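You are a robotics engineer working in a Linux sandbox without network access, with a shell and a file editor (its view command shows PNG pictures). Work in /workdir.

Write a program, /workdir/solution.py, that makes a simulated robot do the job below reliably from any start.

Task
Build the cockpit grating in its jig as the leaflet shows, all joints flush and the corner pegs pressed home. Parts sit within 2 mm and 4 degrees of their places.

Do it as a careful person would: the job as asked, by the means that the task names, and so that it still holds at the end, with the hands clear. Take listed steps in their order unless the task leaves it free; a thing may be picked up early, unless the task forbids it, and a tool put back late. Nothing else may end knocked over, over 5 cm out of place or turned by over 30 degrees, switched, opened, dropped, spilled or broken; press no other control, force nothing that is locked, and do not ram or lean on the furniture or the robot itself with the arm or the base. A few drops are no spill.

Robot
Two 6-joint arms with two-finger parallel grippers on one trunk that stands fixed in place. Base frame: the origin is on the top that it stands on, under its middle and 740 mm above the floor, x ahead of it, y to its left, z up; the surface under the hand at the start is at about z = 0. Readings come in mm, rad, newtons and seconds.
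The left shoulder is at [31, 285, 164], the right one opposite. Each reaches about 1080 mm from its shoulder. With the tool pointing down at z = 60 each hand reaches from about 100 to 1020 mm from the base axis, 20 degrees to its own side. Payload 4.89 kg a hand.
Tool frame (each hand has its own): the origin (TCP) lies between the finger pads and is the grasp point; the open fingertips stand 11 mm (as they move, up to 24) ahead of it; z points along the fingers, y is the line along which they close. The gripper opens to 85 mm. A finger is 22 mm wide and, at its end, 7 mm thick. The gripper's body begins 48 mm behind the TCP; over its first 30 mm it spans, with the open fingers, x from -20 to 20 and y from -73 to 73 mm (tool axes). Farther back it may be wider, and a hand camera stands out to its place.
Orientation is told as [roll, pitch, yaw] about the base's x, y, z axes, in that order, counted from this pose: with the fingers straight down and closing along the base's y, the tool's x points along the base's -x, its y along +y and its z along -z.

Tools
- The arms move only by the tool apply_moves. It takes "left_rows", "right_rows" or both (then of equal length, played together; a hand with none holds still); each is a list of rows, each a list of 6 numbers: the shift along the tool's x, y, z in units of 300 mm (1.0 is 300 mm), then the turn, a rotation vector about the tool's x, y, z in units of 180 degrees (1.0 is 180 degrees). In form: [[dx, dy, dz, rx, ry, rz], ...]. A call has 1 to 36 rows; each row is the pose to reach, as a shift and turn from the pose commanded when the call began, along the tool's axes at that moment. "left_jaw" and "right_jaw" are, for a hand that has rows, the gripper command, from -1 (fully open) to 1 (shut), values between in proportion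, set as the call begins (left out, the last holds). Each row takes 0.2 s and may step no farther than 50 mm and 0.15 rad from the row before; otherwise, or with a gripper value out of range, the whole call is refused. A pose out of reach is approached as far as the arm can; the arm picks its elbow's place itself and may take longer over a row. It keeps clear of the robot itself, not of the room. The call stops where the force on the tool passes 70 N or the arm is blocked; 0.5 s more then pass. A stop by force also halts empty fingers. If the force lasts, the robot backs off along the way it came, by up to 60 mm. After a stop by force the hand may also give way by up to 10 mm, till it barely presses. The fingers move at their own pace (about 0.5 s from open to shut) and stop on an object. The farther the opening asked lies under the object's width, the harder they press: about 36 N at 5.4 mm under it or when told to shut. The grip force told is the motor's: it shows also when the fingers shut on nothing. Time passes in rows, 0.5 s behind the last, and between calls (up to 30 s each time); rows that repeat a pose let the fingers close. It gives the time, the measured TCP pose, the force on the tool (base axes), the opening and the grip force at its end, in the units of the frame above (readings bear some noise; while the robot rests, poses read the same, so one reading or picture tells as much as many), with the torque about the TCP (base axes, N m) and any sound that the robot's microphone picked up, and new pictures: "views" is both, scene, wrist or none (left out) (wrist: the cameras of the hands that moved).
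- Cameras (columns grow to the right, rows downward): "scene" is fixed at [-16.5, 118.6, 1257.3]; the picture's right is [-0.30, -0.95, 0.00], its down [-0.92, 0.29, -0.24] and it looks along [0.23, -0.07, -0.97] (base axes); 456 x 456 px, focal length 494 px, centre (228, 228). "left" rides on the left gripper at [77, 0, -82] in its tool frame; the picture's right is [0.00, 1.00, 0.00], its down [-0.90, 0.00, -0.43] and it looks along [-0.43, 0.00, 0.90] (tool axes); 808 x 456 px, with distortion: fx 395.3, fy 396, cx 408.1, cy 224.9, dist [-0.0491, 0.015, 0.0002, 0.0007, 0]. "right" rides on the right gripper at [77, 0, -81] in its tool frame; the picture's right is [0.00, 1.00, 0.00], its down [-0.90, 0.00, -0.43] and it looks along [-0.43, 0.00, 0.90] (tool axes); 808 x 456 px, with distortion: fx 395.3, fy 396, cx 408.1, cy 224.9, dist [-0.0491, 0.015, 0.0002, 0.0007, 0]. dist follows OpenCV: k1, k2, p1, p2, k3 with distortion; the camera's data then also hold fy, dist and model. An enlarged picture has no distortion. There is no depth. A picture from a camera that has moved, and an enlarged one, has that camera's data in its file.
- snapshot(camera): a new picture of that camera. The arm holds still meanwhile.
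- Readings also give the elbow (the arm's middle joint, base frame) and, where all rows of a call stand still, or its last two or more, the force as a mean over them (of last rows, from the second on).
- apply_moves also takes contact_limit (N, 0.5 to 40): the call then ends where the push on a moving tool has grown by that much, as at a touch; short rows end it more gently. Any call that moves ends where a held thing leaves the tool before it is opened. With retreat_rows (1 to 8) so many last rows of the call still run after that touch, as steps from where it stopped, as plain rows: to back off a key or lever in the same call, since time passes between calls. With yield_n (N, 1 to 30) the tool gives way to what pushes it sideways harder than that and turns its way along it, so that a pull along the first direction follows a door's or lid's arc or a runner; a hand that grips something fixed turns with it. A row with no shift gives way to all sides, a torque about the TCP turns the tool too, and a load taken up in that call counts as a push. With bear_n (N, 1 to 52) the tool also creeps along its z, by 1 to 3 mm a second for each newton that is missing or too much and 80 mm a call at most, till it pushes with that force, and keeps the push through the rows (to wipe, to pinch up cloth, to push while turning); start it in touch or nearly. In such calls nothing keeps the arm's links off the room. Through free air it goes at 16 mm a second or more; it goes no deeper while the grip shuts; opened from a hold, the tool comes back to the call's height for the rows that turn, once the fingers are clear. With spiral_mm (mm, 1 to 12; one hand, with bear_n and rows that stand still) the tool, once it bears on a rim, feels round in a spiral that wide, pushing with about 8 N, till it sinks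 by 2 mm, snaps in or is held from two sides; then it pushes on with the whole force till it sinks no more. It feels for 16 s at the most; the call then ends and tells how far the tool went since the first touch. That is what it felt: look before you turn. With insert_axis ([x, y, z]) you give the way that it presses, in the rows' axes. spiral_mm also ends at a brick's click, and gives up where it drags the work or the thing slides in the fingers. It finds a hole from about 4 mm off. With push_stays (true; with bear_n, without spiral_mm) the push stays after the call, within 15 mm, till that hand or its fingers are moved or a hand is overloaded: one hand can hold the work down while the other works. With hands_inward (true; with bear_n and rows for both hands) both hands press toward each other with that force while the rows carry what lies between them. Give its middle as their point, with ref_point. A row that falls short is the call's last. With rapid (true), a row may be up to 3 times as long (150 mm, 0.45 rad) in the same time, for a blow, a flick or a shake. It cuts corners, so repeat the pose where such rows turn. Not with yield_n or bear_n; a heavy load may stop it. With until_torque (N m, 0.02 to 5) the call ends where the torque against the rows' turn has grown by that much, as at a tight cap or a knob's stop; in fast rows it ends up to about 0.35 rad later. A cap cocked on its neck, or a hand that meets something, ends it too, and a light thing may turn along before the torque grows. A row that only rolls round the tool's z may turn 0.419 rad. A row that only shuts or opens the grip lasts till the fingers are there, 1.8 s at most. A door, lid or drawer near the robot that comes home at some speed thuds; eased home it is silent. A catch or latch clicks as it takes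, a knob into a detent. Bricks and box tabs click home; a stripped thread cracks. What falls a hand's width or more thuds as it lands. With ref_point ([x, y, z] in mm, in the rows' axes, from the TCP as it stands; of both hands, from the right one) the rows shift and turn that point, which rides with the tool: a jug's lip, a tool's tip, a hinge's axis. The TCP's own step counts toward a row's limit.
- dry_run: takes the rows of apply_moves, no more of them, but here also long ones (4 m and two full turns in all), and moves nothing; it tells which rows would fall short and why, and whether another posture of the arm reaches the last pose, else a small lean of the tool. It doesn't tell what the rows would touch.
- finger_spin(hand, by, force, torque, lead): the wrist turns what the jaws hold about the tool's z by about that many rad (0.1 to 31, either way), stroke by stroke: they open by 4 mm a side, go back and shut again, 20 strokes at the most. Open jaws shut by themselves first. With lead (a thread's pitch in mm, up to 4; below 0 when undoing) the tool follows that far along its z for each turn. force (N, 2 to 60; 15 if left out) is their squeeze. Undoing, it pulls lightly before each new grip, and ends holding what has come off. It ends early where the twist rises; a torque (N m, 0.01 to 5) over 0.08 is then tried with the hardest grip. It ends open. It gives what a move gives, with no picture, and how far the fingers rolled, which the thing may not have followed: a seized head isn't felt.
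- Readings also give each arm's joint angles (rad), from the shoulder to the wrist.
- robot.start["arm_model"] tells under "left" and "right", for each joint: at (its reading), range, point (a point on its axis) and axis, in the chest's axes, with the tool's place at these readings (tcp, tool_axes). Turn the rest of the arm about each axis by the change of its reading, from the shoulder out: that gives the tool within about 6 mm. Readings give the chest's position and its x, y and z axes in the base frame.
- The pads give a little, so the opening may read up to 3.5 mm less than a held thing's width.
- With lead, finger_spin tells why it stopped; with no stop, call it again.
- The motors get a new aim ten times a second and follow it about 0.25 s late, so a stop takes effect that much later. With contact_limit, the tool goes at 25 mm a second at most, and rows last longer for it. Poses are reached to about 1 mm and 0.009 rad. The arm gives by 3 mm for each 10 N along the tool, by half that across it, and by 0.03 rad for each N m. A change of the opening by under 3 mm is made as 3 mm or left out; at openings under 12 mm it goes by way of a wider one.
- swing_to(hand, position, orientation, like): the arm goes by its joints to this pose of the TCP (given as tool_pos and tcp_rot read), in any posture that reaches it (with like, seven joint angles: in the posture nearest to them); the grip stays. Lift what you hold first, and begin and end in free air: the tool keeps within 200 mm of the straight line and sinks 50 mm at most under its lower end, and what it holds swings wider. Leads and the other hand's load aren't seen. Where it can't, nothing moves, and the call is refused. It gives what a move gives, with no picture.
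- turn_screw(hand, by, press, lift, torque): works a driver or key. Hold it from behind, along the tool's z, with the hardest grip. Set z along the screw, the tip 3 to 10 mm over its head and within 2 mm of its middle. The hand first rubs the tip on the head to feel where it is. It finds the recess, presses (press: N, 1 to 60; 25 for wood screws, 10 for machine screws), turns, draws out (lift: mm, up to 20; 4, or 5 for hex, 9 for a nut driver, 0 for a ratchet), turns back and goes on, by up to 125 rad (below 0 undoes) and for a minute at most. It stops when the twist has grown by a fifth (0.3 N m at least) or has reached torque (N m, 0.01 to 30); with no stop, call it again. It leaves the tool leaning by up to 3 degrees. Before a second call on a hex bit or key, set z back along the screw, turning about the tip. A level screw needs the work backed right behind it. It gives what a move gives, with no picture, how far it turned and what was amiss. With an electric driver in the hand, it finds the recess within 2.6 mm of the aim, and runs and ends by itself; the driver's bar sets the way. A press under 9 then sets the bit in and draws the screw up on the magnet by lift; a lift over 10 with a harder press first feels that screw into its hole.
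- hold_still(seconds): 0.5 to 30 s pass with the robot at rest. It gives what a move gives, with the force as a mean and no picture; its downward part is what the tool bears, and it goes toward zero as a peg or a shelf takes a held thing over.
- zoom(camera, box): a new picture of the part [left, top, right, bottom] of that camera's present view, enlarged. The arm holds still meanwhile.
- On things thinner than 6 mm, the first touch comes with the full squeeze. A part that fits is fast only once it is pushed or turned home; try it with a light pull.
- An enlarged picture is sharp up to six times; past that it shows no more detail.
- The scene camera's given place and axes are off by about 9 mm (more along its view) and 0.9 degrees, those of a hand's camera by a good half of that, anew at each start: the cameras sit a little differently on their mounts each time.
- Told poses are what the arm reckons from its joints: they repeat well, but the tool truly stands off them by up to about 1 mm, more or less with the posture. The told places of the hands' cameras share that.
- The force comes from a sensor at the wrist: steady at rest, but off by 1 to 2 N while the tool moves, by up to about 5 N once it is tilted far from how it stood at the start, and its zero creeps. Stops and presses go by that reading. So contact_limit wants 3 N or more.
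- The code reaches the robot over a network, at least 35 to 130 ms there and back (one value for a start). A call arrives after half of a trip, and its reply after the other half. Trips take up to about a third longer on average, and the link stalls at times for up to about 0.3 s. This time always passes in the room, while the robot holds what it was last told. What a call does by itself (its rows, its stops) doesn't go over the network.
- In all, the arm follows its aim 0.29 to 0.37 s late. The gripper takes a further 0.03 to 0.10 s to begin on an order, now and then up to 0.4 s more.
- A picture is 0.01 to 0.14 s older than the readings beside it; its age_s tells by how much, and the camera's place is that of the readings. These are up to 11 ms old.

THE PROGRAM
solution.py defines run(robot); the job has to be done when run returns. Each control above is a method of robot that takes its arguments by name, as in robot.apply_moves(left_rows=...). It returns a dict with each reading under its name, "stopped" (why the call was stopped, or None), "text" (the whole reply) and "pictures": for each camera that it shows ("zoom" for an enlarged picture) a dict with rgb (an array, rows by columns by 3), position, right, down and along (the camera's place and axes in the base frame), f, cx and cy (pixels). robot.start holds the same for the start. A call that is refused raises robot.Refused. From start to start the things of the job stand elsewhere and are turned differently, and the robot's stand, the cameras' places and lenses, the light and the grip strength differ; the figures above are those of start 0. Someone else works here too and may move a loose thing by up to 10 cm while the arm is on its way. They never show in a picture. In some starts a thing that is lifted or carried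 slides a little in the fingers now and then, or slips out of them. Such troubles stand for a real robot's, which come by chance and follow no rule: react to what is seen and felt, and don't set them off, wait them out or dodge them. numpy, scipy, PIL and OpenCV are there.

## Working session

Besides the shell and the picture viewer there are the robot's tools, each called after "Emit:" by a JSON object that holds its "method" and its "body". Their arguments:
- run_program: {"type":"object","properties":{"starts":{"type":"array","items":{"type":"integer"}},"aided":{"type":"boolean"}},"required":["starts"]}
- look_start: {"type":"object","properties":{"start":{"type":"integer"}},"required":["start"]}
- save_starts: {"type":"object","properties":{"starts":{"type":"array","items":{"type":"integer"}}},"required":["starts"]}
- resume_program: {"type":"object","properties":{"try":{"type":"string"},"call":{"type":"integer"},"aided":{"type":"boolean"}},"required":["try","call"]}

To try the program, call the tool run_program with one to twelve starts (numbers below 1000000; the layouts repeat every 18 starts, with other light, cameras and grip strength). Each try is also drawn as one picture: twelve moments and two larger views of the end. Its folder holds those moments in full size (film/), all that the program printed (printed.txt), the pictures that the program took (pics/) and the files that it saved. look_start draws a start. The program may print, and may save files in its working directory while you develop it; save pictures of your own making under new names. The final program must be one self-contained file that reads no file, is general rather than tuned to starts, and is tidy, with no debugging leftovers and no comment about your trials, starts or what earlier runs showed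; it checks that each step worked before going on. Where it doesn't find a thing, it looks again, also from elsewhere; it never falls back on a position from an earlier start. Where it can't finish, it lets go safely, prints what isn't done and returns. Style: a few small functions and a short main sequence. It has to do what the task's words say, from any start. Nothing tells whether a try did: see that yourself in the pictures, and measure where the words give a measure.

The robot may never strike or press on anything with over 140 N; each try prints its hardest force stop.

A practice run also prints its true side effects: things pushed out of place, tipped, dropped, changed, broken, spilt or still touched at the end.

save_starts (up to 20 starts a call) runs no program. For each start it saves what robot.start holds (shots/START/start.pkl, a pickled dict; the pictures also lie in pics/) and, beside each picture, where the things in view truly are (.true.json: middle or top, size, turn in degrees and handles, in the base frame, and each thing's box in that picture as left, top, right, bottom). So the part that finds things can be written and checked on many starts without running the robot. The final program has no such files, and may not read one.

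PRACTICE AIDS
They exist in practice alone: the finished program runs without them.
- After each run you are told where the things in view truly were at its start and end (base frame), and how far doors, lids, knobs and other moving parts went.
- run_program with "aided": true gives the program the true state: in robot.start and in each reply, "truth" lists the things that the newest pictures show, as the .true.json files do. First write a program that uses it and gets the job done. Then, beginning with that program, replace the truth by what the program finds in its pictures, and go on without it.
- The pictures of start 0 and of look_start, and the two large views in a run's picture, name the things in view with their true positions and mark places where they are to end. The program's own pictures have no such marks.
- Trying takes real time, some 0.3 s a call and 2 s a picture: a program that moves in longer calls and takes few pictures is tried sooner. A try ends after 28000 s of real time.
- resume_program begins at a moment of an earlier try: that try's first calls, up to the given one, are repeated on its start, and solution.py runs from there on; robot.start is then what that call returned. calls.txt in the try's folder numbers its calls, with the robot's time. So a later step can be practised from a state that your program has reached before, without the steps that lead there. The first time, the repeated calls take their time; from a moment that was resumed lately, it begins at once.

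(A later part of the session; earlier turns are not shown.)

Emit:
{"method": "resume_program", "body": {"try": "runs/075_start400", "call": 872, "aided": true}}

```text
start 400: the program ran to its end; ended at 1552 s after 21 calls; force stops 0; side effects: none; picture: runs/085_start400/film.png
truly, at the start (base frame, mm): long frame rail middle [381.0, 59.0, 10.0], turned 9.0 degrees; long frame rail middle [427.0, 222.0, 10.0], turned 4.0 degrees; long batten middle [332.0, 143.0, 10.0], turned -5.0 degrees; long batten middle [374.0, 347.0, 10.0], turned 6.0 degrees; long batten middle [400.0, 279.0, 10.0], turned 3.0 degrees; short frame rail middle [190.0, -69.0, 10.0], turned -142.0 degrees; short frame rail middle [130.0, -258.0, 10.0], turned -170.0 degrees; short batten middle [287.0, -352.0, 10.0], turned -22.0 degrees; ash batten middle [317.0, -465.0, 10.0], turned 12.0 degrees; short batten middle [561.0, -327.0, 10.0], turned 95.0 degrees; ash batten middle [253.0, -549.0, 10.0], turned -4.0 degrees; short batten middle [207.0, -671.0, 10.0], turned 11.0 degrees; corner peg middle [455.0, -328.0, 5.0], turned 135.0 degrees; corner peg middle [454.0, -440.0, 5.0], turned 12.0 degrees; corner peg middle [437.0, -372.0, 5.0], turned -93.0 degrees; corner peg middle [330.0, -610.0, 5.0], turned 67.0 degrees
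truly, at the end (base frame, mm): long frame rail middle [310.0, -150.0, 25.0], turned 90.0 degrees; long frame rail middle [480.0, -150.0, 25.0], turned 90.0 degrees; long batten middle [435.0, -150.0, 25.0], turned -90.0 degrees; long batten middle [395.0, -150.0, 25.0], turned 90.0 degrees; long batten middle [355.0, -150.0, 25.0], turned 90.0 degrees; short frame rail middle [395.0, -25.0, 25.0], turned -180.0 degrees; short frame rail middle [396.0, -275.0, 25.0], turned -180.0 degrees; short batten middle [395.0, -150.0, 25.0], turned 0.0 degrees; ash batten middle [395.0, -190.0, 25.0], turned -180.0 degrees; short batten middle [395.0, -70.0, 25.0], turned -180.0 degrees; ash batten middle [395.0, -110.0, 25.0], turned -180.0 degrees; short batten middle [395.0, -230.0, 25.0], turned -180.0 degrees; corner peg middle [481.0, -275.0, 33.0], turned -90.0 degrees; corner peg middle [310.0, -25.0, 33.0], turned 86.0 degrees; corner peg middle [480.0, -25.0, 33.0], turned -78.0 degrees; corner peg middle [310.0, -275.0, 33.0], turned -11.0 degrees
CHECK bars 12 z [25.0] tilt [0] pegs 4 [[481.0, -275.0, 33.0], [310.0, -25.0, 33.0], [480.0, -25.0, 33.0], [310.0, -275.0, 33.0]]
```

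Emit:
{"method": "resume_program", "body": {"try": "runs/075_start401", "call": 701, "aided": true}}

```text
start 401: the program ran to its end; ended at 1233 s after 18 calls; force stops 0; side effects: none; picture: runs/086_start401/film.png
truly, at the start (base frame, mm): long frame rail middle [306.0, 325.0, 10.0], turned 178.0 degrees; long frame rail middle [293.0, 383.0, 10.0], turned 0.0 degrees; long batten middle [303.0, 469.0, 10.0], turned 11.0 degrees; long batten middle [443.0, 558.0, 10.0], turned -1.0 degrees; long batten middle [361.0, 632.0, 10.0], turned 14.0 degrees; short frame rail middle [239.0, 184.0, 10.0], turned 83.0 degrees; short frame rail middle [295.0, -32.0, 10.0], turned 5.0 degrees; short batten middle [308.0, -83.0, 10.0], turned -1.0 degrees; ash batten middle [332.0, -151.0, 10.0], turned -6.0 degrees; short batten middle [298.0, -205.0, 10.0], turned 3.0 degrees; ash batten middle [330.0, -247.0, 10.0], turned 0.0 degrees; short batten middle [356.0, -289.0, 10.0], turned 5.0 degrees; corner peg middle [566.0, -205.0, 5.0], turned -87.0 degrees; corner peg middle [565.0, 42.0, 5.0], turned -39.0 degrees; corner peg middle [455.0, -37.0, 5.0], turned -176.0 degrees; leaflet middle [701.0, 118.0, 133.0], turned -87.0 degrees
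truly, at the end (base frame, mm): long frame rail middle [310.0, 150.0, 25.0], turned 90.0 degrees; long frame rail middle [480.0, 150.0, 25.0], turned -90.0 degrees; long batten middle [435.0, 150.0, 25.0], turned -90.0 degrees; long batten middle [395.0, 150.0, 25.0], turned -90.0 degrees; long batten middle [355.0, 150.0, 25.0], turned 90.0 degrees; short frame rail middle [395.0, 275.0, 25.0], turned 0.0 degrees; short frame rail middle [396.0, 25.0, 25.0], turned 0.0 degrees; short batten middle [395.0, 230.0, 25.0], turned 0.0 degrees; ash batten middle [395.0, 110.0, 25.0], turned 0.0 degrees; short batten middle [395.0, 150.0, 25.0], turned 0.0 degrees; ash batten middle [395.0, 190.0, 25.0], turned 0.0 degrees; short batten middle [395.0, 70.0, 25.0], turned 0.0 degrees; corner peg middle [481.0, 25.0, 33.0], turned -82.0 degrees; corner peg middle [310.0, 25.0, 33.0], turned 82.0 degrees; corner peg middle [481.0, 275.0, 33.0], turned -81.0 degrees; corner peg middle [310.0, 275.0, 33.0], turned 98.0 degrees
CHECK bars 12 z [25.0] tilt [0] pegs 4 [[481.0, 25.0, 33.0], [310.0, 25.0, 33.0], [481.0, 275.0, 33.0], [310.0, 275.0, 33.0]]
```

Emit:
{"method": "resume_program", "body": {"try": "runs/075_start403", "call": 721, "aided": true}}

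```text
start 403: the program ran to its end; ended at 1322 s after 18 calls; force stops 0; side effects: none; picture: runs/087_start403/film.png
truly, at the start (base frame, mm): long frame rail middle [75.0, 241.0, 10.0], turned -146.0 degrees; long frame rail middle [382.0, 607.0, 10.0], turned -6.0 degrees; long batten middle [429.0, 407.0, 10.0], turned 173.0 degrees; long batten middle [322.0, 470.0, 10.0], turned -4.0 degrees; long batten middle [199.0, 529.0, 10.0], turned 2.0 degrees; short frame rail middle [184.0, 27.0, 10.0], turned -82.0 degrees; short frame rail middle [260.0, -104.0, 10.0], turned 1.0 degrees; short batten middle [300.0, -199.0, 10.0], turned 6.0 degrees; ash batten middle [285.0, -426.0, 10.0], turned -27.0 degrees; short batten middle [260.0, -248.0, 10.0], turned 1.0 degrees; ash batten middle [280.0, -300.0, 10.0], turned 5.0 degrees; short batten middle [280.0, -344.0, 10.0], turned 0.0 degrees; corner peg middle [500.0, 87.0, 5.0], turned -127.0 degrees; corner peg middle [465.0, -74.0, 5.0], turned -95.0 degrees; corner peg middle [540.0, -238.0, 5.0], turned 17.0 degrees; corner peg middle [510.0, 19.0, 5.0], turned 30.0 degrees
truly, at the end (base frame, mm): long frame rail middle [260.0, 100.0, 25.0], turned -90.0 degrees; long frame rail middle [430.0, 100.0, 25.0], turned -90.0 degrees; long batten middle [345.0, 100.0, 25.0], turned 90.0 degrees; long batten middle [385.0, 100.0, 25.0], turned -90.0 degrees; long batten middle [305.0, 100.0, 25.0], turned 90.0 degrees; short frame rail middle [345.0, 225.0, 25.0], turned 180.0 degrees; short frame rail middle [346.0, -25.0, 25.0], turned 0.0 degrees; short batten middle [345.0, 180.0, 25.0], turned 0.0 degrees; ash batten middle [345.0, 140.0, 25.0], turned 0.0 degrees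; short batten middle [345.0, 20.0, 25.0], turned 0.0 degrees; ash batten middle [345.0, 60.0, 25.0], turned -180.0 degrees; short batten middle [345.0, 100.0, 25.0], turned 0.0 degrees; corner peg middle [260.0, 225.0, 33.0], turned 80.0 degrees; corner peg middle [430.0, 225.0, 33.0], turned -81.0 degrees; corner peg middle [260.0, -25.0, 33.0], turned -79.0 degrees; corner peg middle [431.0, -25.0, 33.0], turned 82.0 degrees
CHECK bars 12 z [25.0] tilt [0] pegs 4 [[260.0, 225.0, 33.0], [430.0, 225.0, 33.0], [260.0, -25.0, 33.0], [431.0, -25.0, 33.0]]
```

```bash
cd /workdir && cp old/final_b.py solution.py && md5sum solution.py && cmp solution.py runs/075_start403/solution.py && echo "restored, identical to the file of run 75"
```

```text
d9ec16930d7d9356352fa7d457f93671  solution.py
restored, identical to the file of run 75
```

```bash
cd /workdir && md5sum solution.py old/final_b.py && python3 -m py_compile solution.py && echo compiles && wc -l solution.py && grep -nE "open\(|truth|pickle|imwrite|np\.load|np\.save" solution.py
```

```text
d9ec16930d7d9356352fa7d457f93671  solution.py
d9ec16930d7d9356352fa7d457f93671  old/final_b.py
compiles
1246 solution.py
```

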